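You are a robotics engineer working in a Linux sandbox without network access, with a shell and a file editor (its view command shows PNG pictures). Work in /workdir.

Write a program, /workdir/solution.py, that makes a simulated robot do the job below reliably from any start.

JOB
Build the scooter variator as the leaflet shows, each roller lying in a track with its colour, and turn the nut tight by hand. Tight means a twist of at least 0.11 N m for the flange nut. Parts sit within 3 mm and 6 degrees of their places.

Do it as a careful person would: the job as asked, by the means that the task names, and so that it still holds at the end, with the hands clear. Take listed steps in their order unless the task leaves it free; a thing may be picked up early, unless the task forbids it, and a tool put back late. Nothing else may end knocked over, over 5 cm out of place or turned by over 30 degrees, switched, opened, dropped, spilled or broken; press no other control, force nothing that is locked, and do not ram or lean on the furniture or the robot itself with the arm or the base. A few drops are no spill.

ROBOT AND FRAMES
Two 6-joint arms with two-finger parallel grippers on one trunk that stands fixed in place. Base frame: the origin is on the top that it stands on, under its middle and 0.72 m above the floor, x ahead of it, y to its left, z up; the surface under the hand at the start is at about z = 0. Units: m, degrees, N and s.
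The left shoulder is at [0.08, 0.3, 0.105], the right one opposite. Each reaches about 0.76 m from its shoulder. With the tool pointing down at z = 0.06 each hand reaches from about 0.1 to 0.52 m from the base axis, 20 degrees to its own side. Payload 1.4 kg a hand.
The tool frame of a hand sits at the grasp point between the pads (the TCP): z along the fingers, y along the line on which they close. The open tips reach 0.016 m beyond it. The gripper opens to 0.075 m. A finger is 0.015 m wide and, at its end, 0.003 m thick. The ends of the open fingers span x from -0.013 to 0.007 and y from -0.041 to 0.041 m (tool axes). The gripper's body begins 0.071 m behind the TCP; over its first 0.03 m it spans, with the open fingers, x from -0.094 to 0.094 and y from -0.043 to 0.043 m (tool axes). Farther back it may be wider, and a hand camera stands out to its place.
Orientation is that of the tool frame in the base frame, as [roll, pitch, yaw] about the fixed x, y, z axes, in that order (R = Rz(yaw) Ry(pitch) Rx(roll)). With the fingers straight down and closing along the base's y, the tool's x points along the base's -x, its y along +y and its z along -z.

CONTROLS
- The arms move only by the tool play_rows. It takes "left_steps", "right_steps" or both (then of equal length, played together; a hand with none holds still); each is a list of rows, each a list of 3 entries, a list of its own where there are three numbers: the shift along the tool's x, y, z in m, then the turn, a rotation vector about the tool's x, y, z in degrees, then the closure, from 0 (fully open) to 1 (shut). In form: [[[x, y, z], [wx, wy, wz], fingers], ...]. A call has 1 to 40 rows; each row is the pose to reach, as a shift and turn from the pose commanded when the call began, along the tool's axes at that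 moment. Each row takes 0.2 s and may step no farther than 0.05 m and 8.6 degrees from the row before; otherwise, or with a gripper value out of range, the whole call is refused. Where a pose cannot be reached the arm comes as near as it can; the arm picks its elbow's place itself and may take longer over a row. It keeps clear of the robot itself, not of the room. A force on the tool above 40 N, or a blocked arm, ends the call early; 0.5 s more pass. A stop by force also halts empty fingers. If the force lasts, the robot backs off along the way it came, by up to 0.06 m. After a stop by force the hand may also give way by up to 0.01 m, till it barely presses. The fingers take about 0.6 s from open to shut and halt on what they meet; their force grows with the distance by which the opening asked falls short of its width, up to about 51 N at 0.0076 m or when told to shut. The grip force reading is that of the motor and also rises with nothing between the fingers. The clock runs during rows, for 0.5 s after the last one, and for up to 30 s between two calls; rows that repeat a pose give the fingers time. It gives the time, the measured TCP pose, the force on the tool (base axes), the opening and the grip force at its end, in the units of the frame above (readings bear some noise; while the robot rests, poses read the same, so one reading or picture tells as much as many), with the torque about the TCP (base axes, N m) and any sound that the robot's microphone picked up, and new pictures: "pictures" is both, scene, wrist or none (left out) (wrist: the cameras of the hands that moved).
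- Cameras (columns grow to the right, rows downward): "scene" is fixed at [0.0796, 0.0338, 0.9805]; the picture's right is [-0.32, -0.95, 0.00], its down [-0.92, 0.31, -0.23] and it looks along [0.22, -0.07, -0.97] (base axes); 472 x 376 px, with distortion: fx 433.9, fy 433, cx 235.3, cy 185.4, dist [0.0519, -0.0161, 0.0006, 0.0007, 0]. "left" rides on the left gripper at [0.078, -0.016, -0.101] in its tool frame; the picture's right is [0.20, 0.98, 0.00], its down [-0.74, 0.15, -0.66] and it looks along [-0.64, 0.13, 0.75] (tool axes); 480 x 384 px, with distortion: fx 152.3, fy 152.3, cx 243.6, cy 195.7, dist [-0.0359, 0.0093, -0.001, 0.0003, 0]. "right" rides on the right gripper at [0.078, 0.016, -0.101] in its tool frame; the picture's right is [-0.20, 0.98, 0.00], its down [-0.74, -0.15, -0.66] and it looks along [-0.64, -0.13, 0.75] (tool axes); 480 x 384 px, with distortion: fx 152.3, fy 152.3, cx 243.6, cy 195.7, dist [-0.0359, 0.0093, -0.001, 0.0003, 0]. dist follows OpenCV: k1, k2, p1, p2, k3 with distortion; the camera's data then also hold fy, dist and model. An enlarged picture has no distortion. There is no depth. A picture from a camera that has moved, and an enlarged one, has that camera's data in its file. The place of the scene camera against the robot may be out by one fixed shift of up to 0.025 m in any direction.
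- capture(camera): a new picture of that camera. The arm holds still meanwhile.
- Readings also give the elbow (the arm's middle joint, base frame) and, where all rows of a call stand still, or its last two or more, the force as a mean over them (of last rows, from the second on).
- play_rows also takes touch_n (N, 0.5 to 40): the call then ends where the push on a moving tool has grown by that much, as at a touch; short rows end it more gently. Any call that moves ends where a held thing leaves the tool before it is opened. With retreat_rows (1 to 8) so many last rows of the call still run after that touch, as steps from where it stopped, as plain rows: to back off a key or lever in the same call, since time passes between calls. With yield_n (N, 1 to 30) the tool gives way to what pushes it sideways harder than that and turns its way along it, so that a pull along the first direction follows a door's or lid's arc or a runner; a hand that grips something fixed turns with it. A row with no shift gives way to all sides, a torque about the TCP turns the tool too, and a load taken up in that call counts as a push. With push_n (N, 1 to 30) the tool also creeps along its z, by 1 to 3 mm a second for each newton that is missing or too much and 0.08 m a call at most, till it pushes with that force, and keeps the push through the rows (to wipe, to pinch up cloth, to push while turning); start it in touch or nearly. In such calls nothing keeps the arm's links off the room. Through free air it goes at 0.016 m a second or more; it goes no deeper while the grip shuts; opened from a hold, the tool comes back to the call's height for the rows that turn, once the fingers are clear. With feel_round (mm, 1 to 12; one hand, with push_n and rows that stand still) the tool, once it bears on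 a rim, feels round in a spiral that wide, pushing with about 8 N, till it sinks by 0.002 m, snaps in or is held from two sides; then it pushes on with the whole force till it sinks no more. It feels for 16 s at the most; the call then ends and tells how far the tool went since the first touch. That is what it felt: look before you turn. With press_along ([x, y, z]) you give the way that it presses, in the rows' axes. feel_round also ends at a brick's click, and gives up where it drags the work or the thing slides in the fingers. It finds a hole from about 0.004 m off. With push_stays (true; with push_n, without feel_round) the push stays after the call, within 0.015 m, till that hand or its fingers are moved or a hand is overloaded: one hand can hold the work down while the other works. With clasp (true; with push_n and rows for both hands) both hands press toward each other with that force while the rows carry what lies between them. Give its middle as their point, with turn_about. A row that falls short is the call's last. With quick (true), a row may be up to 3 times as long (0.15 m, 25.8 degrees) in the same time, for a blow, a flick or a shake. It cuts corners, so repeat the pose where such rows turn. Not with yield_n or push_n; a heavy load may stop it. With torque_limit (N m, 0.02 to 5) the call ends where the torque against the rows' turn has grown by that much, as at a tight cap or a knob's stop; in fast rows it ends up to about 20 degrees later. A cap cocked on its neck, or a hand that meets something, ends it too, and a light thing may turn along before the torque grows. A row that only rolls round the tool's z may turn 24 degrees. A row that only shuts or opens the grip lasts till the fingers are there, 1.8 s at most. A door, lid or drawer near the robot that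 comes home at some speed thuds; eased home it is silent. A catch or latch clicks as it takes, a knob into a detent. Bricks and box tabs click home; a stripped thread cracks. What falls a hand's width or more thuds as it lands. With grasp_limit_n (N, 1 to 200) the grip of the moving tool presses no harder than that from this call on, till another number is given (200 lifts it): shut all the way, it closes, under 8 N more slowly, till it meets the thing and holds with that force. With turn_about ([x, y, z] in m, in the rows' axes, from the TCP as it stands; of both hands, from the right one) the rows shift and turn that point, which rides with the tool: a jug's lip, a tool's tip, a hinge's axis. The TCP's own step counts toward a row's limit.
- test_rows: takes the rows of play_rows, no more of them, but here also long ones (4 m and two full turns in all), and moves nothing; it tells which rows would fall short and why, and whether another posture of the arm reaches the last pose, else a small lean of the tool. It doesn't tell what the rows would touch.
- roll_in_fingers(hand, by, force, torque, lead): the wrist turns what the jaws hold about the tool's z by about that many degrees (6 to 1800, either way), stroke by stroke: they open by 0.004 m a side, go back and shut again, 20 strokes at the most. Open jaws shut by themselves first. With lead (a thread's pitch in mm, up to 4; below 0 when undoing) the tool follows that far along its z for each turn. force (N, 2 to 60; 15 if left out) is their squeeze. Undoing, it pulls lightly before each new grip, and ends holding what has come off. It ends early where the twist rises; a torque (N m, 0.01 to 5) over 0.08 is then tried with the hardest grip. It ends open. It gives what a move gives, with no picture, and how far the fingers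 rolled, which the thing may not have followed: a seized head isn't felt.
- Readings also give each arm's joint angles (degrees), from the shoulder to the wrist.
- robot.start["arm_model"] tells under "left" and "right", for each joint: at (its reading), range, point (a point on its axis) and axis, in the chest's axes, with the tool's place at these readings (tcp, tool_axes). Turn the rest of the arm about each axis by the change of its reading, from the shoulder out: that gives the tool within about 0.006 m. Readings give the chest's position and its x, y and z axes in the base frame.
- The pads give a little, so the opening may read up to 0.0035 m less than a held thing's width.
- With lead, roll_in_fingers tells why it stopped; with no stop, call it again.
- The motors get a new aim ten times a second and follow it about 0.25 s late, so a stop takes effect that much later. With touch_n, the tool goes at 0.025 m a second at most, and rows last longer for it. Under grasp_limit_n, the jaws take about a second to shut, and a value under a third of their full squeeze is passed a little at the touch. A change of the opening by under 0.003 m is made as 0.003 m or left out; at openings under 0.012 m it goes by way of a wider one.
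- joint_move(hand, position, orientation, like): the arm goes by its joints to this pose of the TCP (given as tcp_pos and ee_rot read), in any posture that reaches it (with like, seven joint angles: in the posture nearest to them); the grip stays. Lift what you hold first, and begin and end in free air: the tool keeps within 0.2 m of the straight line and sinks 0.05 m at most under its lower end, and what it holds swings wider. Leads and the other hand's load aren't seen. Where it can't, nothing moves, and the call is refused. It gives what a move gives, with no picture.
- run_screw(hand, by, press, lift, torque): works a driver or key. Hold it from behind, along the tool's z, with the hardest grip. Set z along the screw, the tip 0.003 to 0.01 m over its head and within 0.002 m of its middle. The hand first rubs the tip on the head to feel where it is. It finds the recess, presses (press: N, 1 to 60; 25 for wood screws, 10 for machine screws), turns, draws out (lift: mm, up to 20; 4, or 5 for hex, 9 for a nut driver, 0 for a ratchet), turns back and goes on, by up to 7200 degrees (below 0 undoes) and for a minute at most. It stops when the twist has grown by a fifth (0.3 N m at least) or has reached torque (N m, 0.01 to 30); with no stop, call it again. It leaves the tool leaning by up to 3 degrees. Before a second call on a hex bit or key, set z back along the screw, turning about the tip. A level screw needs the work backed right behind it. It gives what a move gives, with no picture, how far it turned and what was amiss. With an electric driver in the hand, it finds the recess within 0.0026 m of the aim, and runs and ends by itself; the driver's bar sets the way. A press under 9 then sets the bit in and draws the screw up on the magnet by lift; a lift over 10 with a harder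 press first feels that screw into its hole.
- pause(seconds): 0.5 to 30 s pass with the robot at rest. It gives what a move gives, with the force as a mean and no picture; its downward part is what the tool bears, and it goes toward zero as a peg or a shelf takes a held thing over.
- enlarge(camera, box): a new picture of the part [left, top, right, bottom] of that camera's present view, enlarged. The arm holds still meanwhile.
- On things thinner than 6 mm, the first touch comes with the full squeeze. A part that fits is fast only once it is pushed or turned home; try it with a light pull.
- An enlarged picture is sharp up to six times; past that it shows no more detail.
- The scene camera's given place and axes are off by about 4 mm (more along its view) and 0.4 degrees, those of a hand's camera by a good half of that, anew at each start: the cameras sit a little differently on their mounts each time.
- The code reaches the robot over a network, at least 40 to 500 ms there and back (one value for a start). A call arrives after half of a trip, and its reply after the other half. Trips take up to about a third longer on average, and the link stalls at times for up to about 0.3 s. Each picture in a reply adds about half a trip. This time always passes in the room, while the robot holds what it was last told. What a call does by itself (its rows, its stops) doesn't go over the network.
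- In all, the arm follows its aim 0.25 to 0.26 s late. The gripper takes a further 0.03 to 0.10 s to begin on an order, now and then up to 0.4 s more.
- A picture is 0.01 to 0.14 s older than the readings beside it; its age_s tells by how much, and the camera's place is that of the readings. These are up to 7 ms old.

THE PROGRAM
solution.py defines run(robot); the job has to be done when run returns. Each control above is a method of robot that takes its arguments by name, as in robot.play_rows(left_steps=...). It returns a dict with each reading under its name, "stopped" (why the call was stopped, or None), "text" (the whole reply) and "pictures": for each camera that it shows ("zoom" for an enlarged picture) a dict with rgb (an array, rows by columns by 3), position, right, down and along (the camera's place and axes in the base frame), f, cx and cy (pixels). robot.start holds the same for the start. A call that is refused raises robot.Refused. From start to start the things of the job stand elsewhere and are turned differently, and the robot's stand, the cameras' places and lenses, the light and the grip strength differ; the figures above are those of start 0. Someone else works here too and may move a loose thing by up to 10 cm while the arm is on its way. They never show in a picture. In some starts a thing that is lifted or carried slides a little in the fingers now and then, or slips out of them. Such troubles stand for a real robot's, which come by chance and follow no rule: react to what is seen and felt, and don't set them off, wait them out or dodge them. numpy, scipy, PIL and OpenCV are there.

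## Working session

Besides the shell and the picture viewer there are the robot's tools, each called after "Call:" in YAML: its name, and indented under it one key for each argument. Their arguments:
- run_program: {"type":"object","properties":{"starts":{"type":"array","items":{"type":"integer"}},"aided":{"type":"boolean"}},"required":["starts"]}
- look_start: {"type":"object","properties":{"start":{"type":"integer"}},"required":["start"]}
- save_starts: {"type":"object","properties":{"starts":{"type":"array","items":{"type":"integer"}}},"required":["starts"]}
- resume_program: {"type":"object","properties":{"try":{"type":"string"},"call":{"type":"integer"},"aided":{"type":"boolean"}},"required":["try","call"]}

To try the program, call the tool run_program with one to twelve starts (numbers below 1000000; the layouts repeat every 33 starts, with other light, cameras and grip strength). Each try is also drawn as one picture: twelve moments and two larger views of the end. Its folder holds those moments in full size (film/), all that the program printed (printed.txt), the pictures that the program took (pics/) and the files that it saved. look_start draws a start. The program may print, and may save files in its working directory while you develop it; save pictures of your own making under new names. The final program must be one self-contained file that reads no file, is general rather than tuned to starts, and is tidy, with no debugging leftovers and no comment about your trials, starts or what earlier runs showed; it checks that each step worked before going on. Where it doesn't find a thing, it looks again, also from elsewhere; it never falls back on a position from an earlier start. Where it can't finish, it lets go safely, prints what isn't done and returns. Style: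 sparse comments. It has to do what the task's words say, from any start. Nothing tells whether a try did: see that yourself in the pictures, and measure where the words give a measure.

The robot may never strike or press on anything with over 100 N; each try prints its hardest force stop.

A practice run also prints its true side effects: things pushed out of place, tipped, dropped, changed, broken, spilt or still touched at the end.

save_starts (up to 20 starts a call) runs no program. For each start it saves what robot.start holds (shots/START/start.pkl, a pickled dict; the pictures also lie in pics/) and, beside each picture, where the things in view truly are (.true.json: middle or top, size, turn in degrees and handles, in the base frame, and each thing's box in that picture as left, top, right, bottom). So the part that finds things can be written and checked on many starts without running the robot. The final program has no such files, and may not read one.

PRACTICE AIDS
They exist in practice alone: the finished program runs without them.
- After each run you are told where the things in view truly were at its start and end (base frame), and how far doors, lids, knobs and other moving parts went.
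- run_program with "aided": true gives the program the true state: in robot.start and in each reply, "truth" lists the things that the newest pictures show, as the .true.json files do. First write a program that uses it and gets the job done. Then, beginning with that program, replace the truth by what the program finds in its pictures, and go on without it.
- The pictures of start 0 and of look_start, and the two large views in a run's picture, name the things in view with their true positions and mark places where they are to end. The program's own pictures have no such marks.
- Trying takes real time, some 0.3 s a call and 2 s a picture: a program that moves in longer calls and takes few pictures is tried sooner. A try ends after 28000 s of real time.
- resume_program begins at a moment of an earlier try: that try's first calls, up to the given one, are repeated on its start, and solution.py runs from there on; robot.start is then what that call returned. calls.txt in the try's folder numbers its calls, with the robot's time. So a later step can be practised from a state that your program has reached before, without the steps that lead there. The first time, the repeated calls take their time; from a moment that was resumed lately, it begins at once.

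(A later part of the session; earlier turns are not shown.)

```bash
cd /workdir && cat src/35_arm.py src/40_room.py
```

```text
# ---------------------------------------------------------------- arms

OPEN = 0.075
LOOKOUT = (-25, 15, 80)


class Arm(Eye):
    """Moves by joint angles, which it turns into rows; q is where the joints read, aim where they are told to be."""

    def __init__(self, robot, side, calibration):
        super().__init__(robot, side, calibration)
        self.outward = 1 if side == "left" else -1
        self.base = shift(*robot.start["chest position"]) @ shift(0.06, 0.3 * self.outward)
        self.rest = np.r_[60 * self.outward, LOOKOUT, 0, 0]
        self.note(robot.start)
        self.mount = inverse(chain(self.base, self.q)[-1]) @ self.lens.stated
        self.slot = calibration.enrol(Linkage.DOUBT)
        self.aim, self.closure = self.q, 0.0
        self.load, self.width, self.grasped, self.depth_bias = None, 0.0, None, None

    def note(self, reply):
        rot = Rotation.from_euler("xyz", reply[self.name + "_ee_rot"], degrees=True).as_matrix()
        self.q = solve(self.base, pose(rot, reply[self.name + "_tcp_pos"]))
        self.opening, self.twist = reply[self.name + "_gripper_width"], reply[self.name + "_torque"][2]
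        self.posture = list(reply[self.name + "_joint angles"])
        return reply

    def linkage(self, state=None):
        return Linkage(self.base, self.mount, (self.calibration.state if state is None else state)[self.slot])

    def tool(self):
        return self.linkage().tool(self.q)

    def camera(self, state=None):
        linkage = self.linkage(state)
        return linkage.tool(self.q) @ linkage.mount

    def blockers(self):
        """The fingers and what they hold."""
        tool = inverse(self.linkage().mount)
        held = [(self.load.kind.shape, tool @ self.load.pose, 1 * MM)] if self.load else []
        return [(finger_shape(self.opening), tool, 1 * MM)] + held

    def anchor(self):
        """Makes the commanded pose known again."""
        T = chain(self.base, self.aim)[-1]
        angles = Rotation.from_matrix(T[:3, :3]).as_euler("xyz", degrees=True)
        with suppress(self.robot.Refused):
            self.note(self.robot.joint_move(hand=self.name, position=T[:3, 3].tolist(), orientation=angles.tolist(), like=self.posture))

    def play(self, waypoints, pace=0.035, **options):
        aims = [self.aim]
        for q in np.clip(waypoints, LOW, HIGH):
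            tools = chain(self.base, np.linspace(aims[-1], q, 11))[-1]
            steps = np.array([between(a, b) for a, b in zip(tools, tools[1:])])
            rows = int(10 * max(norm(steps[:, :3]).max() / pace, norm(steps[:, 3:]).max() / (7.5 * DEG))) + 1
            aims += list(np.linspace(aims[-1], q, rows + 1)[1:])
        aims = np.array(aims[1:])
        for first in range(0, len(aims), 40):
            here, some = chain(self.base, self.aim)[-1], aims[first:first + 40]
            steps = [between(here, T) for T in chain(self.base, some)[-1]]
            rows = [[s[:3].tolist(), (s[3:] / DEG).tolist(), self.closure] for s in steps]
            reply = self.note(self.robot.play_rows(**{self.name + "_steps": rows}, **options))
            self.aim, refused = some[-1], "out of reach" in reply["text"]
            if reply["stopped"] or refused:
                self.aim = self.q
                self.anchor()
            if self.load and self.opening < self.width - 5 * MM:
                kind, self.load = self.load.kind, None
                raise Setback(f"the {kind.name} slipped")
            if refused:
                dbg('REFUSED', reply['text'][:200], self.q.round())
                raise Setback(f"the {self.name} arm can't get there")
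            if reply["stopped"] and "torque_limit" not in options:
                raise Setback(f"the {self.name} arm was {reply['stopped']}")
        return reply

    def follow(self, waypoints):
        """Passes through the waypoints without cutting their corners."""
        return self.play([q for q in waypoints for _ in range(2)][:-1], pace=0.04 if self.load is None else 0.025)

    def glide(self, *tools):
        """Goes to poses near by in straight lines."""
        linkage = self.linkage()
        path = [linkage.tool(self.aim)]
        for tool in tools:
            step = between(path[-1], tool)
            n = 1 + int(max(norm(step[:3]) / 0.012, norm(step[3:]) / (6 * DEG)))
            path += [path[-1] @ motion(step * k / n) for k in range(1, n + 1)]
        q = linkage.joints(np.array(path[1:]))
        if leeway(q).min() < -3:
            raise Setback(f"the {self.name} arm can't get there")
        self.play(q)

    def nudge(self, step):
        self.glide(shift(*step) @ self.linkage().tool(self.aim))

    def miss(self, tool, point):
        """How far a point of the tool's frame, and the aim for it, are from where that pose has it."""
        return [apply(tool, point) - apply(self.linkage().tool(q), point) for q in (self.q, self.aim)]

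    def settle(self, tool, point, tolerance):
        """Works against the joints' friction until the point is in place."""
        for _ in range(16):
            miss, aimed = self.miss(tool, point)
            if norm(miss[:2]) < tolerance and abs(miss[2]) < 1.5 * MM:
                break
            if norm(miss - aimed) > 0.022:
                raise Setback(f"something holds the {self.name} hand up")
            self.nudge(miss * [0.7, 0.7, 0.5])

    def lower(self, tool, point, step=2.5 * MM, lag=11 * MM):
        """Comes down to a pose, holding its course, or till something bears the tool. Gives how far short it ends."""
        for _ in range(120):
            miss, aimed = self.miss(tool, point)
            if miss[2] > -0.4 * MM or aimed[2] - miss[2] > lag:
                break
            side = np.clip(0.7 * miss - aimed, -6 * MM, 6 * MM) + aimed
            self.nudge([*side[:2], np.clip(0.7 * miss[2], -step, -0.8 * MM)])
        return -miss[2]

    def press(self, tool, point, lag):
        """Goes down along a guide, giving way sideways, till it is there or trails its aim by lag. Gives how far short it ends."""
        for _ in range(60):
            miss, aimed = self.miss(tool, point)
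            trail = aimed[2] - miss[2]
            if miss[2] > -0.4 * MM or trail > lag:
                break
            down = np.clip(0.7 * miss[2], -5 * MM, -1.5 * MM)
            self.nudge([*(aimed - 0.7 * miss)[:2], down])
        return -miss[2]

    def grip(self, opening, **options):
        self.closure = float(np.clip(1 - opening / OPEN, 0, 1))
        return self.play([self.aim], **options)

    def measure_fingers(self):
        """Learns where the camera sits against the fingers."""
        def model(state):
            return inverse(self.linkage(state).mount)

        for opening in 0.024, OPEN:
            self.grip(opening)
            picture, shape = self.zoom(apply(self.tool(), -0.006 * Z), 0.022 + opening / 2.6), finger_shape(opening)
            T, covariance = self.calibration.expect(model)
            carry = adjoint(inverse(T))
            noise = spread([0.1, 0.1, 0.3 if opening == OPEN else 2], 0.05)
            fit = Fit([picture], shape, search(picture, shape, [T], 0.007)[0][1], T, covariance + carry @ noise @ carry.T, reach=8)
            if fit.share > 0.5:
                self.calibration.learn(model, fit, noise)
        return fit.share > 0.5


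# ---------------------------------------------------------------- keeping clear

# Rows of balls that cover an arm: the frame, the two ends and the radius, in mm.
ARM_BALLS = [(1, (0, 0, 160), (0, 0, 264), 49), (2, (0, 0, 40), (245, 0, 60), 43), (3, (74, 0, -10), (74, 0, 65), 41)]
TUCKED = [(-8, 22, 62), (-15, 10, 75), (-30, 30, 70)]
LEAFLET_LEAN = 26.4


def lean(tools):
    """Degrees by which each tool pose is off the vertical."""
    return np.arccos(np.clip(-tools[..., 2, 2], -1, 1)) / DEG


def finger_points(opening):
    points = []
    for side in -1, 1:
        levels = finger_corners(side, opening)
        for lower, upper, n in zip(levels, levels[1:], (3, 4, 4)):
            for front_in, front_out, back_out, back_in in np.linspace(lower, upper, n, endpoint=False):
                count = int(min(6, (front_in[0] - back_in[0]) / 5)) + 1
                points += [*np.linspace(front_in, back_in, count), *np.linspace(front_out, back_out, count)]
        points += list(levels[-1])
    return np.array(points) * MM


def balls(frames, rows):
    centres, radii = [], []
    for frame, a, b, radius in rows:
        row = np.linspace(a, b, 2 + int(norm(np.subtract(a, b)) / radius)) * MM
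        centres.append(apply(frames[frame], row))
        radii.append(np.full(len(row), radius * MM))
    return np.concatenate(centres, -2), np.concatenate(radii)


def hand_balls(arm, frames, opening, load):
    """Centres and radii of balls over the hand, its fingers and the part that they hold."""
    wide = max(19, opening / MM / 2)
    rows = [(6, (x, -wide, -82), (x, wide, -82), 26) for x in (-70, -42, -14)]
    rows += [(5, (0, 0, 0), (56, 0, 0), 36), (6, (84, -16 * arm.outward, -117), (12, 0, -122), 17)]
    centres, radii = balls(frames, rows)
    fingers = finger_points(opening)
    held = apply(load.pose, load.kind.shape.points[::4]) if load else np.zeros((0, 3))
    centres = np.concatenate([centres, apply(frames[6], np.vstack([fingers, held]))], -2)
    return centres, np.r_[radii, 0.05 * (TIP[2] - fingers[:, 2]), np.zeros(len(held))]


def least_gaps(solids, frames, centres, radii):
    """The least distance between the solids and the arm, given the balls over its hand."""
    links, sizes = balls(frames, ARM_BALLS)
    gaps, hand = np.full(len(centres), np.inf), apply(frames[6], [[-0.02, 0, -0.07]])[:, 0]
    for solid in solids:
        gaps = np.minimum(gaps, (solid.distance(links) - sizes).min(1))
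        near = solid.distance(hand) < 0.18
        if near.any():
            gaps[near] = np.minimum(gaps[near], (solid.distance(centres[near]) - radii).min(1))
    return gaps


class Room:
    """What is known to stand on the table, and the robot itself, as large as its controller takes it."""

    def __init__(self, arms):
        self.arms, self.loose, self.built = arms, [], []
        self.fixture, self.leaflet, self.strips, self.failures = None, None, [], []
        self.stand = [upright(0, 50, 50), upright(0, 100, 30), Solid(shift(z=0.1) @ turn(Y, -22), 0, 900, 21)]
        for arm in arms:
            self.stand += [Solid(arm.base @ shift(-0.009), -105, -36, 21, half=(24, 87)), Solid(arm.base, -105, 25, 35)]

    def robot(self, but=None, parked=False):
        solids = list(self.stand)
        for arm in self.arms:
            if arm is not but:
                frames = chain(arm.base, arm.rest if parked else arm.q)
                solids += [Solid(frames[1], -30, 320, 52), Solid(frames[2] @ shift(0, 0, 0.045) @ turn(Y, 90), -50, 290, 55),
                           Solid(frames[6], -240, 20, 70, half=(45, 0))]
        return solids

    def things(self, skip=None, loose=True):
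        solids = self.strips + [s for part in self.loose if part is not skip for s in part.solids()] if loose else []
        if self.leaflet is not None:
            solids += [Solid(self.leaflet @ turn(Y, LEAFLET_LEAN) @ shift(0.05), -5, 302, half=(54, 216))]
        if self.fixture is not None:
            inside = fixture_solids() + [s for part in self.built if part is not skip for s in part.solids()]
            solids += [s.moved(self.fixture) for s in inside]
        return solids

    def gaps(self, arm, q, opening, load=None, skip=None, parked=False):
        """For each row of joint angles, how far the arm is from the things and how far from the robot itself."""
        frames = arm.linkage().frames(q)
        centres, radii = hand_balls(arm, frames, opening, load)
        things = np.minimum((centres[..., 2] - radii).min(1), least_gaps(self.things(skip), frames, centres, radii))
        frames = chain(arm.base, q)
        centres, radii = hand_balls(arm, frames, opening, load)
        out, axis = centres - frames[1][:, None, :3, 3], frames[1][:, None, :3, 2]
        upper_arm = (norm(out - (out * axis).sum(-1, keepdims=True).clip(0, 0.264) * axis) - radii).min(1) - 0.043
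        return np.array([things, np.minimum(upper_arm, least_gaps(self.robot(arm, parked), frames, centres, radii))])

    def raised(self, arm, q, height):
        """The posture with the tool that much higher, leaning outward as far as it has to."""
        linkage = arm.linkage()
        tool = linkage.tool(q)
        across = turn(Z, q[0])[:3, 1]
        tools = pose(at=tool[:3, 3] + height * Z) @ turn(across, -np.arange(0, 61, 3)) @ pose(tool[:3, :3])
        options = linkage.joints(tools)
        free = leeway(options) > min(2, leeway(q) - 0.5)
        return options[free.argmax()] if free.any() else q

    def route(self, arm, goal):
        """Waypoints from where the arm is to the goal, as low as they can safely be."""
        opening, linkage = max(arm.opening, OPEN * (1 - arm.closure)), arm.linkage()
        hanging = max(0, apply(arm.load.pose, arm.load.kind.shape.points)[:, 2].max() - TIP[2]) if arm.load else 0
        lifts = [(self.raised(arm, arm.q, h), self.raised(arm, goal, h)) for h in (0.02, 0.04, 0.06, 0.085, 0.11, 0.15)]
        routes = [[goal]] + [[a, b, goal] for a, b in lifts]
        routes += [[a, b, goal] for a, _ in lifts for _, b in lifts]
        for a, b in lifts + [(arm.q, goal)]:
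            for posture in TUCKED:
                tuck = [np.r_[q[0], posture, 0, q[5]] for q in (a, b)]
                routes += [[a, (tuck[0] + tuck[1]) / 2, b, goal], [a, *tuck, b, goal]]
        best = (-1, None)
        for waypoints in sorted(routes, key=lambda w: self.length(arm, w)):
            q = np.vstack([np.linspace(a, b, 2 + int((np.abs(b - a) * [1, 1, 1, 0.6, 0.6, 0.3]).max()))
                           for a, b in zip([arm.q] + waypoints, waypoints)])
            tips = apply(linkage.tool(q), TIP[None])[:, 0]
            gaps = self.gaps(arm, q, opening, arm.load).min(0)
            wanted = np.minimum(0.016, np.minimum(0.7 * gaps[0] + 0.25 * norm(tips - tips[0]),
                                                  0.7 * gaps[-1] + 0.25 * norm(tips - tips[-1])))
            wanted = np.minimum(wanted, min(gaps[0], gaps[-1]) + 0.25 * np.minimum(norm(tips - tips[0]), norm(tips - tips[-1])))
            lowest = tips[:, 2] - hanging
            high = np.minimum(0.045, np.minimum(lowest[0] + norm((tips - tips[0])[:, :2]), lowest[-1] + norm((tips - tips[-1])[:, :2])))
            spare = min((gaps - wanted).min(), (lowest - high + 0.003).min())
            if spare >= 0:
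                return waypoints
            best = max(best, (spare, waypoints), key=lambda b: b[0])
        if best[0] < -0.008:
            raise Setback(f"the {arm.name} arm finds no clear way")
        return best[1]

    @staticmethod
    def length(arm, waypoints):
        q = np.array([arm.q] + waypoints)
        return norm(np.diff(chain(pose(), q)[-1][:, :3, 3], axis=0)).sum() + 0.0005 * np.abs(np.diff(q, axis=0)).sum()

    def costs(self, arm, tools, opening, rise, back=0.0, skip=None):
        """How awkward each tool pose is to come to, from rise above and back along the fingers; infinite if impossible."""
        _, first, again = np.unique(tools.reshape(-1, 16).round(4) + 0.0, axis=0, return_index=True, return_inverse=True)
        unique = flat(tools)[first]
        q = arm.linkage().joints(np.array([unique, shift(z=rise / 2) @ unique, shift(z=rise) @ unique @ shift(z=-back)]))
        room = leeway(q).min(0)
        costs, free = np.full(len(unique), np.inf), (room > 0.6) & (lean(unique) < 55)
        if free.any():
            things, own = np.min([self.gaps(arm, level[free], opening, skip=skip, parked=True) for level in q], 0) / MM
            crowding = 4 / room[free] + 2 / (things.clip(-0.3) + 0.5) + (12 - own).clip(0) ** 2 / 24
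            costs[free] = np.where((things > -0.3) & (own > -5), crowding, np.inf)
        for T in self.failures:
            likeness = (unique[:, :3, :3] * T[:3, :3]).sum((1, 2)) * (norm(unique[:, :2, 3] - T[:2, 3]) < 0.035)
            costs += 1.5 * (likeness > 2.85) + 3 * (likeness > 2.985)
        return costs[again.ravel()].reshape(tools.shape[:-2]) + lean(tools) / 25
```

```bash
cd /workdir && cat src/50_survey.py
```

```text
# ---------------------------------------------------------------- finding things

CELL = 0.002
GRID = np.stack(np.meshgrid(np.arange(-0.16, 0.8, CELL), np.arange(-0.86, 0.8, CELL), [0.008], indexing="ij"), -1)[:, :, 0]


def tint(rgb):
    logs = np.log(rgb + 6)
    return np.stack([logs[..., 0] - logs[..., 1], logs[..., 2] - logs[..., 1]], -1)


def redness(rgb):
    return np.clip((tint(rgb)[..., 0] - 0.55) / 0.3, 0, 1)


def greenness(rgb):
    return np.clip((-tint(rgb).max(-1) - 0.22) / 0.2, 0, 1)


def blurred(image, sigma):
    return cv2.GaussianBlur(image.astype(np.float32), (0, 0), sigma / CELL)


class Chart:
    """A picture laid flat on the table, with how unlike the table each cell is."""

    def __init__(self, picture, camera):
        seen, sight = apply(inverse(camera), GRID), GRID - camera[:3, 3]
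        self.valid = picture.inside(picture.project(seen)) & (seen[..., 2] > 0.03) & (-sight[..., 2] > 0.3 * norm(sight))
        self.rgb = picture.colours(seen)
        tints, level = tint(self.rgb), np.log(self.rgb.mean(-1) + 6)
        middle = self.valid & (GRID[..., 0] > 0) & (GRID[..., 0] < 0.5) & (np.abs(GRID[..., 1]) < 0.6)
        coloured = tints[middle & (norm(tints) > 0.15)]
        counts = cv2.blur(np.histogram2d(*coloured.T, 60, [(-1.5, 1.5)] * 2)[0], (3, 3))
        usual = np.array(np.unravel_index(counts.argmax(), counts.shape)) / 20 - 1.475
        odd = np.clip((norm(tints - usual) / max(norm(usual), 0.3) - 0.35) / 0.35, 0, 1)
        table = self.valid * (1 - odd)
        darker = blurred(level * table, 0.02) / (blurred(table, 0.02) + 1e-6) - level
        self.odd = np.maximum(odd, np.clip((darker - 0.25) / 0.3, 0, 1))

    def spots(self, image, size, least):
        """Places where a blob of about that radius stands out, the clearest first."""
        near, far = (blurred(image * self.valid, s) / (blurred(self.valid, s) + 1e-6) for s in (0.6 * size, 1.6 * size))
        response = (near - far) * self.valid
        peaks = (response > least) & (response >= cv2.dilate(response, np.ones((2 * int(size / CELL) + 1,) * 2)))
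        return GRID[peaks][np.argsort(-response[peaks])]

    def table_around(self, spot, radius):
        """The share of a circle round the spot that shows bare table."""
        return 1 - np.nan_to_num(self.at(self.odd, spot + polygon(radius, 16, 0)), nan=0.5).mean()

    def at(self, image, points):
        """Values at points of the table; NaN where it isn't seen."""
        i, j = (np.round((points[..., k] - GRID[0, 0, k]) / CELL).astype(int).clip(0, GRID.shape[k] - 1) for k in (0, 1))
        return np.where(self.valid[i, j], image[i, j], np.nan)


class Survey:
    """Finds the fixture, the leaflet and the loose parts, and keeps the calibration up to date."""

    def __init__(self, robot):
        self.calibration = Calibration()
        self.arms = [Arm(robot, side, self.calibration) for side in ("left", "right")]
        self.scene = SceneCamera(robot, self.calibration)
        self.slot = self.calibration.enrol(np.array([0.05, 0.05, 0.3]))
        self.room, self.first_fixture, self.charts, self.wide = Room(self.arms), None, [], []
        self.dots, self.bare, self.absent = np.zeros(len(TRACKS)), np.zeros(GRID.shape[:2], bool), []
        self.active, self.goal, self.scene_placed = self.arms[0], pose(), False

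    def fixture(self, state=None):
        x, y, yaw = (self.calibration.state if state is None else state)[self.slot]
        return self.first_fixture @ shift(x, y) @ turn(Z, yaw / DEG)

    def hidden(self, eye, points):
        """Which points lie behind something that is known, but for loose parts."""
        start = eye.camera()[:3, 3]
        rays = points[:, None] + np.linspace(0, 1, 150)[:, None] ** 2 * (start - points[:, None])
        solids = self.room.robot(eye) + self.room.things(loose=False)
        return np.min([s.distance(rays).min(1) for s in solids], 0) < 0.002

    def learn_fixture(self, eye, fit):
        self.calibration.learn(lambda state: inverse(eye.camera(state)) @ self.fixture(state), fit, eye.NOISE)
        self.room.fixture = self.fixture()

    def built_blockers(self, seen, but=None):
        return [(part.kind.shape, seen @ part.pose, 0.7 * MM) for part in self.room.built if part.kind is not but]

    def find_fixture(self, eye):
        chart = Chart(eye.capture(), eye.camera())
        spots = chart.spots(chart.odd, 0.07, 0.2)
        spots = np.array([eye.onto(spot, 0.025) for spot in spots if 0.1 < spot[0] < 0.6]).reshape(-1, 3)
        for spot in spots[~self.hidden(eye, spots)][:4]:
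            picture = eye.zoom(spot, 0.13)
            fit = eye.locate(picture, FIXTURE, [shift(*spot[:2]) @ spins(5)], 0.04, tries=6)
            if fit and fit.share > 0.5 and fit.count > 300:
                self.first_fixture = fit.place
                self.learn_fixture(eye, fit)
                return True
        return False

    def find_leaflet(self):
        """Sets the leaflet's lower edge and sides where paper meets table in all charts."""
        def rim(inset):
            up = np.array([np.sin(LEAFLET_LEAN * DEG), 0, np.cos(LEAFLET_LEAN * DEG)])
            front = [y * Y + (inset * up if inset > 0 else inset * X) for y in np.linspace(-0.2, 0.2, 14)]
            return np.array(front + [side * (0.21 - inset) * Y + s * up for side in (-1, 1) for s in np.linspace(0.01, 0.2, 7)])

        def scores(places):
            T, total = pose(at=places * [1, 1, 0]) @ turn(Z, places[:, 2]), 0
            for chart, eye in self.charts:
                sides = []
                for points in apply(T, rim(inset)), apply(T, rim(-inset)):
                    sides.append(chart.at(chart.odd, eye + (points - eye) * (GRID[0, 0, 2] - eye[2]) / (points[..., 2:] - eye[2])))
                total += np.nansum(sides[0] - sides[1], 1)
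            return total

        best = np.array([0.52, 0, 0])
        for inset, spans in (0.014, [(0.18, 0.012), (0.6, 0.012), (30, 3)]), (0.005, [(0.016, 0.002), (0.03, 0.003), (4, 1)]):
            places = best + np.stack(np.meshgrid(*[np.arange(-a, a + b / 2, b) for a, b in spans]), -1).reshape(-1, 3)
            total = scores(places)
            best = places[total > total.max() - 0.5]
            best = best[norm((best - best[0]) * [1, 1, 0]) < 0.03].mean(0)
        if total.max() > 10:
            self.room.leaflet = shift(*best[:2]) @ turn(Z, best[2])
        return total.max()

    def missing(self):
        known = [part.kind for part in self.room.loose + self.room.built]
        return [kind for kind, count in STOCK.items() if known.count(kind) < count]

    @staticmethod
    def lying_at(eye, spot, kind, levels, tipped=True):
        """A part's poses in each of its lies, on tops of these heights, on the line of sight through a spot."""
        return [shift(*eye.onto(spot, level + apply(lie[0], kind.middle)[2])[:2], level) @ lie
                for level in levels for lie in kind.lies[:None if tipped else 1]]

    def identify(self, eye, picture, spot, kinds, levels, tipped=True):
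        """The part that shows best at a spot, or None."""
        best = 0, None
        for kind in kinds:
            fit = eye.locate(picture, kind.shape, self.lying_at(eye, spot, kind, levels, tipped), 0.008 + kind.radius / 2)
            if fit and fit.share > 0.5: dbg('ident', eye.name, kind.name, '%.2f' % fit.share, 'contrast %.2f' % picture.contrast(kind.shape, fit.pose), 'tilt', kind.tilt(fit.place).round(), apply(fit.place, kind.middle) * 1e3)
            if fit and fit.merit > best[0]:
                strict = 0.1 * (kind.tilt(fit.place) > 45)
                contrast = picture.contrast(kind.shape, fit.pose) + max(0, fit.share - 0.8)
                if fit.share > 0.56 + strict and contrast > (0.6 if kind is SLEEVE else 0.74) + strict:
                    best = fit.merit, Part(kind, fit.place)
        return best[1]

    def book(self, part):
        """Notes a part that was missing, unless a closer look has found none there."""
        rivals = self.room.loose + [other for other in self.absent if other.kind is part.kind]
        if part.kind in self.missing() and all(norm(part.middle() - other.middle()) > 0.011 for other in rivals):
            self.room.loose.append(part)
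            if part.kind in ROLLERS and abs(part.heights().min() - GROOVE) < 1 * MM:
                self.room.strips.append(Solid(part.pose, -19, -6.5, half=(22, 30)))

    def forget(self, part):
        """Strikes a part and what lies close to it off the books, to be looked for anew."""
        self.absent.append(part)
        self.room.loose = [other for other in self.room.loose if norm(other.middle() - part.middle()) > 0.08]
        self.room.strips = [strip for strip in self.room.strips if strip.distance(part.middle()) > 0.06]

    def find_parts(self, eye, chart, tipped):
        red, green = redness(chart.rgb), greenness(chart.rgb)
        brass = np.clip((-tint(chart.rgb)[..., 1] - 0.25) / 0.2, 0, 1) * (1 - green) * (1 - red)
        for image, size, kinds in [(red, 0.01, [RED]), (green, 0.01, [GREEN]), (brass, 0.045, [PLATE]),
                                   (chart.odd, 0.01, [SLEEVE, PIECE, SPACER, NUT])]:
            spots, misses = chart.spots(image, size, 0.255), 0
            spots = spots[(np.min([norm((spots - arm.base[:3, 3])[:, :2]) for arm in self.arms], 0) < 0.62) & (spots[:, 0] > -0.04)]
            for spot in spots[~self.hidden(eye, spots)]:
                wanted = [kind for kind in kinds if kind in self.missing()]
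                if not wanted or misses >= 6:
                    break
                known = [s for part in self.room.loose for s in part.solids()] + self.room.strips * (len(kinds) > 1)
                ray = np.array([eye.onto(spot, z) for z in np.arange(0.002, 0.04, 0.004)])
                if any(s.distance(ray).min() < 0.004 for s in known) or chart.table_around(spot, size + 0.035) < 0.3:
                    continue
                clear = chart.table_around(spot, size + 0.008) > 0.4
                level = GROOVE if kinds[0] in ROLLERS and not clear else 0
                part = self.identify(eye, eye.zoom(spot, kinds[0].radius + 0.022), spot, wanted, [level], tipped and (clear or level))
                misses += part is None
                if part:
                    self.book(part)

    def travel(self, arm, q):
        for other in self.arms:
            if other is not arm:
                self.park(other)
        self.active, self.goal = arm, arm.linkage().tool(q)
        arm.follow(self.room.route(arm, q))

    def reached(self, arm, q):
        """Travels if it can, and tells whether it did."""
        with suppress(Setback):
            self.travel(arm, q)
            return True
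        return False

    def park(self, arm):
        if np.abs(arm.aim - arm.rest).max() > 1:
            arm.follow(self.room.route(arm, arm.rest))
            arm.anchor()

    def overview(self):
        for arm in self.arms:
            self.park(arm)
        return self.scene

    def lookouts(self):
        """Brings the hand cameras to one place after another from which they overlook the table."""
        for swings in (-45, 0, -85, 55), (-20, -65, 25):
            for arm in self.arms[::-1]:
                for swing in swings:
                    if self.reached(arm, np.r_[swing * arm.outward, LOOKOUT, 0, 0]):
                        yield arm

    def sight_fixture(self, eye, picture):
        """The fixture's pose as this picture shows it, or None."""
        T, covariance = self.calibration.expect(lambda state: inverse(eye.camera(state)) @ self.fixture(state))
        carry = adjoint(inverse(T))
        covariance = 4 * (covariance + carry @ eye.NOISE @ carry.T)
        blockers = eye.blockers()
        found = search(picture, FIXTURE, [T], 1.5 * np.sqrt(np.trace(covariance[:3, :3])), blockers + self.built_blockers(T))
        if found:
            fit = Fit([picture], FIXTURE, found[0][1], T, covariance, blockers + self.built_blockers(found[0][1]), reach=7)
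            if fit.share > 0.5 and fit.count > 40:
                self.learn_fixture(eye, fit)
                if not self.room.built:
                    rgb = picture.colours(apply(fit.pose @ turn(Z, TRACKS), [[44 * MM, 0, 51 * MM]])[:, 0])
                    self.dots += redness(rgb) - greenness(rgb)
                return eye.camera() @ fit.pose
        return None

    def viewpoints(self, arm, target, distances, down):
        """Postures on the near side from which the camera has the target that far down its picture."""
        linkage = arm.linkage()
        turns = turn(Z, np.arange(0, 360, 20))[:, None, None] @ DOWN @ turn(Y, [-30, -15, 0, 15])[:, None] @ turn(X, [-20, 0, 20])
        sight = apply(linkage.mount, unit(np.array([0, down, 1])) * np.array(distances)[:, None])
        q = linkage.joints((shift(*target) @ turns.reshape(-1, 1, 4, 4) @ pose(at=-sight)).reshape(-1, 4, 4))
        q = q[leeway(q) > 6]
        tools = linkage.tool(q)
        q = q[(tools[:, 0, 3] < target[0] + 0.02) & (tools[:, 2, 3] > 0.09)]
        return q[self.room.gaps(arm, q, OPEN, parked=True).min(0) > 0.035] if len(q) else q

    def calibrate(self, arm):
        """Looks at the fixture from postures that differ as much as they can."""
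        middle = apply(self.fixture(), 0.03 * Z)
        swing = np.clip(heading(middle - arm.base[:3, 3]), -85, 85)
        taken, seen = [np.r_[swing, LOOKOUT, 0, 0]], 0
        for _ in range(7):
            if self.reached(arm, taken[-1]):
                seen += self.sight_fixture(arm, arm.zoom(middle, 0.13 if len(taken) == 1 else 0.1)) is not None
                if len(taken) == 1:
                    self.wide.append((arm.capture(), arm, arm.q))
            q = self.viewpoints(arm, middle, [0.17, 0.22, 0.3, 0.38], 0.3)
            if not len(q):
                break
            taken.append(q[norm((q[:, None] - taken) * [1, 1, 1, 1, 1, 0.5]).min(1).argmax()])
        return seen

    def begin(self):
        for arm in self.arms:
            arm.anchor()
            arm.follow([self.room.raised(arm, arm.q, 0.02), np.r_[arm.q[0], LOOKOUT, 0, 0]])
            for swing in 0, -25, 25, -50:
                arm.follow([np.r_[swing * arm.outward, LOOKOUT, 0, 0]])
                if arm.measure_fingers():
                    break
            else:
                raise Trouble(f"the {arm.name} camera doesn't show its fingers")
        self.scene_placed = self.find_fixture(self.overview())
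        if not (self.scene_placed or any(self.find_fixture(eye) for eye in self.lookouts())):
            raise Trouble("the fixture was not found")
        if not sum(self.calibrate(arm) for arm in self.arms):
            raise Trouble("the hand cameras don't see the fixture")
        for picture, arm, q in self.wide:
            camera = arm.linkage().tool(q) @ arm.linkage().mount
            self.charts.append((Chart(picture, camera), camera[:3, 3]))
        self.find_leaflet()
        self.scene_placed = self.scene_placed or any(self.place_scene() for _ in self.lookouts())
        self.look_over(tipped=False)
        self.look_further(tipped=False)

    def place_scene(self):
        """Learns where the scene camera is, unless the fixture is hidden from it."""
        middle = apply(self.fixture(), 0.03 * Z)
        return not self.hidden(self.scene, middle[None])[0] and self.sight_fixture(self.scene, self.scene.zoom(middle, 0.13)) is not None

    def look_over(self, tipped=True):
        if self.scene_placed:
            self.look_round(self.overview(), tipped)

    def look_round(self, eye, tipped=True):
        """Forgets the parts whose places show bare table, and looks for all that are missing."""
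        chart = Chart(eye.capture(), eye.camera())
        self.bare = np.where(chart.valid, chart.odd < 0.3, self.bare) if eye is self.scene else self.bare | chart.valid & (chart.odd < 0.3)
        if self.room.leaflet is None:
            self.charts.append((chart, eye.camera()[:3, 3]))
            self.find_leaflet()
        if eye is self.scene:
            self.room.loose = [part for part in self.room.loose if chart.table_around(eye.onto(part.middle(), 0.008), 0.008) < 0.9]
        self.find_parts(eye, chart, tipped)

    def look_further(self, tipped=True):
        eyes = self.lookouts()
        while self.missing() and (eye := next(eyes, None)):
            self.look_round(eye, tipped)
```

```bash
cd /workdir && cat src/60_handle.py
```

```text
# ---------------------------------------------------------------- handling

LIFT, BACK = 0.012, 0.025
PLAY = 0.011
PINCH = shift(*TIP - 0.004 * Z)


class Way:
    """Which arm takes which part and how; with a stop, the part is put down there and not fitted."""

    def __init__(self, cost, arm, part, width, hold, stop=None):
        self.cost, self.arm, self.part, self.width, self.hold, self.stop = cost, arm, part, width, hold, stop


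def hover(tool):
    return shift(z=LIFT) @ tool @ shift(z=-BACK)


def cheapest(ways):
    return min(ways, key=lambda way: way.cost)


class Handler(Survey):
    """Takes parts up, keeps track of how they sit in the fingers and lets them go."""

    def table_costs(self, arm, tools, width, part):
        return self.room.costs(arm, tools, width + PLAY, LIFT, BACK, part)

    def sight_part(self, arm, part):
        """Looks at a loose part from close by and corrects its pose. Tells whether it lies as was thought."""
        kind, spot = part.kind, part.middle()
        picture, reach = arm.zoom(spot, kind.radius + 0.02), 0.008 + kind.radius / 2
        near = shift(*spot) @ turn(Z, [0] if kind.axis[2] else [-8, 0, 8]) @ shift(*-spot) @ part.pose
        lies = self.lying_at(arm, spot, kind, [0, GROOVE] if kind in ROLLERS else [0])
        fits = []
        for groups, free, credit in ([near], False, 1), (lies, False, 0.85), ([near] + lies, True, 0.7):
            if not free or all(fit.share < 0.72 for _, fit in fits):
                fit = arm.locate(picture, kind.shape, groups, reach, free=free)
                fits += [(credit * fit.merit, fit)] if fit and fit.share > 0.55 else []
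        dbg('table', kind.name, *['%.2f/%d' % (f.share, m) for m, f in fits])
        if not fits:
            self.room.loose.remove(part)
            self.absent.append(part)
            raise Setback(f"the {kind.name} is not where it was")
        fit = max(fits, key=lambda f: f[0])[1]
        dbg('   moved', mmdeg(between(part.pose, fit.place)), 'contrast %.2f' % picture.contrast(kind.shape, fit.pose), 'tilt', kind.tilt(fit.place).round(), apply(fit.place, kind.middle) * 1e3)
        step, part.pose = between(part.pose, fit.place), fit.place
        self.room.strips = [strip for strip in self.room.strips if strip.distance(part.middle()) > 0]
        return norm(step[3:]) < 25 * DEG

    def pick(self, way):
        """Lifts the part; gives False if it turns out to call for another grasp."""
        arm, part, hold, kind = way.arm, way.part, way.hold, way.part.kind
        arm.grip(way.width + PLAY)
        self.travel(arm, arm.linkage().joints(hover(part.pose @ hold)))
        for _ in range(2):
            if not self.sight_part(arm, part) or np.isinf(self.table_costs(arm, (part.pose @ hold)[None], way.width, part)[0]):
                return False
            tool = part.pose @ hold
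            above = shift(z=part.heights().max() + 0.005 - apply(tool, TIP)[2]) @ tool
            arm.glide(above)
        arm.settle(above, TIP, 1 * MM)
        short = arm.lower(tool, TIP, 4 * MM)
        dbg('pick', kind.name, arm.name, 'short %.1f' % (short * 1e3), mmdeg(between(tool, arm.tool())))
        if short > 3 * MM:
            raise Setback(f"the fingers don't get down to the {kind.name}")
        arm.width = way.width
        arm.grip(way.width - 0.009)
        arm.play([arm.aim] * 2)
        if abs(arm.opening - way.width + 0.001) > 0.003:
            dbg('opening', arm.opening)
            raise Setback(f"the fingers missed the {kind.name}")
        self.room.loose.remove(part)
        arm.grasped = inverse(hold @ motion(between(tool, arm.tool()) * [1, 0, 1, 0, 1, 0]))
        arm.load, arm.depth_bias = Part(kind, arm.grasped), None
        self.sight_load(arm)
        on_shaft = norm((part.middle() - self.fixture()[:3, 3])[:2]) < 0.008
        tool = shift(z=on_shaft * max(0, SHAFT_TOP - part.heights().min())) @ tool
        arm.glide(shift(z=LIFT) @ tool, hover(tool))
        self.sight_load(arm)
        return True

    def sight_load(self, arm):
        """Measures how the part sits in the fingers, unless too little of it shows."""
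        load, tool = arm.load, inverse(arm.linkage().mount)
        kind = load.kind
        picture = arm.zoom(apply(arm.tool() @ load.pose, kind.middle), kind.radius + 0.008)
        blockers = arm.blockers()[:1]
        whole = len(picture.outline(kind.shape, tool @ load.pose, blockers)[0])
        blockers.append((FIXTURE, inverse(arm.camera()) @ self.fixture(), 1 * MM))
        if len(picture.outline(kind.shape, tool @ load.pose, blockers)[0]) < 0.7 * whole:
            dbg('load hidden')
            return
        carry = adjoint(inverse(arm.grasped) @ PINCH)
        spin = spread(0, [0, 0, 4 * (kind in (SLEEVE, PLATE, SPACER))])
        tight = carry @ spread([1, 0.2, 0.8], [0.3, 1.5, 0.3]) @ carry.T + spin
        slack = carry @ spread([4, 0.2, 4], [0.3, 12, 0.3]) @ carry.T + spin
        starts = tool @ PINCH @ turn(Y, np.arange(-24, 25, 6)) @ inverse(PINCH) @ load.pose
        starts = [tool @ load.pose] + [T for _, T, _ in search(picture, kind.shape, starts, 0.008, blockers)[:2]]
        fits = [Fit([picture], kind.shape, T, tool @ load.pose, slack, blockers, 8) for T in starts]
        fit = max(fits, key=lambda f: f.merit + 5 * (f is fits[0]))
        if fit.share < 0.45:
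            raise Setback(f"the {kind.name} can't be made out in the fingers")
        raw = mmdeg(between(PINCH, inverse(tool) @ fit.pose @ inverse(arm.grasped) @ PINCH))
        prior = tool @ arm.grasped
        sight = unit(apply(prior, kind.middle))
        depth = (apply(fit.pose, kind.middle) - apply(prior, kind.middle)) @ sight
        if arm.depth_bias is None:
            held = fit.fused(prior, tight, kind.radius)
            if fit.share > 0.7:
                arm.grasped = inverse(tool) @ held
                arm.depth_bias = np.clip((apply(fit.pose, kind.middle) - apply(held, kind.middle)) @ sight, -2.5 * MM, 2.5 * MM)
        else:
            fit.pose = shift(*-arm.depth_bias * sight) @ fit.pose
            held = fit.fused(prior, slack, kind.radius)
            if norm(np.cross(apply(held - prior, kind.shape.points), sight)).mean() > 1 * MM:
                dbg('SLID', kind.name, mmdeg(between(PINCH, inverse(tool) @ held @ inverse(arm.grasped) @ PINCH)))
                arm.grasped = inverse(tool) @ held
            else:
                held = fit.fused(prior, tight, kind.radius)
        load.pose = inverse(tool) @ held
        dbg('load', kind.name, round(fit.share, 2), fit.count, fits.index(fit), 'depth %.2f' % ((depth - (arm.depth_bias or 0)) * 1e3), 'astray %.2f' % (norm(np.cross(apply(fit.fused(prior, slack, kind.radius) - prior, kind.shape.points), sight)).mean() * 1e3), 'raw', raw,
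            'fused', mmdeg(between(PINCH, load.pose @ inverse(prior) @ tool @ PINCH)), 'w %.1f' % (arm.opening * 1e3))

    def release(self, arm, rise):
        tool = arm.tool()
        arm.glide(tool)
        arm.load = None
        arm.grip(arm.width + 0.005)
        arm.glide(shift(z=rise) @ tool)

    def free_spots(self, part):
        """Places of bare table, well clear of everything, the nearest to the part's way first."""
        size = 2 * int((part.kind.radius + 0.012) / CELL) + 1
        wide = cv2.erode(self.bare.astype(np.uint8), cv2.getStructuringElement(cv2.MORPH_ELLIPSE, (size, size)))
        spots = GRID[::15, ::15][wide[::15, ::15] > 0]
        gaps = np.min([solid.distance(spots) for solid in self.room.robot(parked=True) + self.room.things(skip=part)], 0)
        spots = spots[(gaps > part.kind.radius + 0.025) & (spots[:, 0] > 0.1)] * [1, 1, 0]
        way = norm(spots - part.middle()) + 1.2 * norm(spots - self.fixture()[:3, 3])
        return spots[np.argsort(way)][:60:3]

    def stops(self, arm, part, width, holds, costs):
        """Ways to put a part down as nearly upright as one of these grasps allows."""
        kind, spots = part.kind, self.free_spots(part)
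        turned = DOWN @ turn(Y, PITCHES)[:, None] @ inverse(holds)
        costs = costs + kind.tilt(turned) / 4
        ways = []
        for i, j in enumerate(costs.argmin(1)):
            if len(spots) and costs[i, j] < costs.min() + 5:
                places = flat(pose(at=spots)[:, None] @ spins(30) @ kind.standing(turned[i, j]))
                totals = costs[i, j] + self.table_costs(arm, places @ holds[j], width, part) + 3 * norm(places[:, :3, 3] - part.middle())
                ways += [Way(cost, arm, part, width, holds[j], place) for cost, place in zip(totals, places) if np.isfinite(cost)]
        return ways

    def set_down(self, arm, place):
        kind, tool = arm.load.kind, place @ inverse(arm.load.pose)
        self.travel(arm, arm.linkage().joints(hover(tool)))
        with suppress(Setback):
            self.sight_load(arm)
        tool = shift(z=-Part(kind, tool @ arm.load.pose).heights().min()) @ tool
        arm.glide(shift(z=0.008) @ tool)
        arm.lower(shift(z=-0.005) @ tool, TIP, lag=9 * MM)
        spot = apply(arm.tool() @ arm.load.pose, kind.middle)
        self.release(arm, LIFT + BACK)
        part = self.identify(arm, arm.zoom(spot, kind.radius + 0.025), spot, [kind], [0])
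        if part is None:
            raise Setback(f"the {kind.name} did not stay where it was put")
        self.room.loose.append(part)

    def let_go(self, arm):
        """Puts down whatever the hand holds, and opens it."""
        if arm.load:
            part = Part(arm.load.kind, arm.tool() @ arm.load.pose)
            ways = self.stops(arm, part, arm.width, inverse(arm.load.pose)[None], 0)
            if not ways:
                raise Setback(f"there is no place to put the {part.kind.name} down")
            self.set_down(arm, cheapest(ways).stop)
        elif OPEN * (1 - arm.closure) < arm.width:
            arm.grip(max(arm.opening, arm.width) + 0.006)
```

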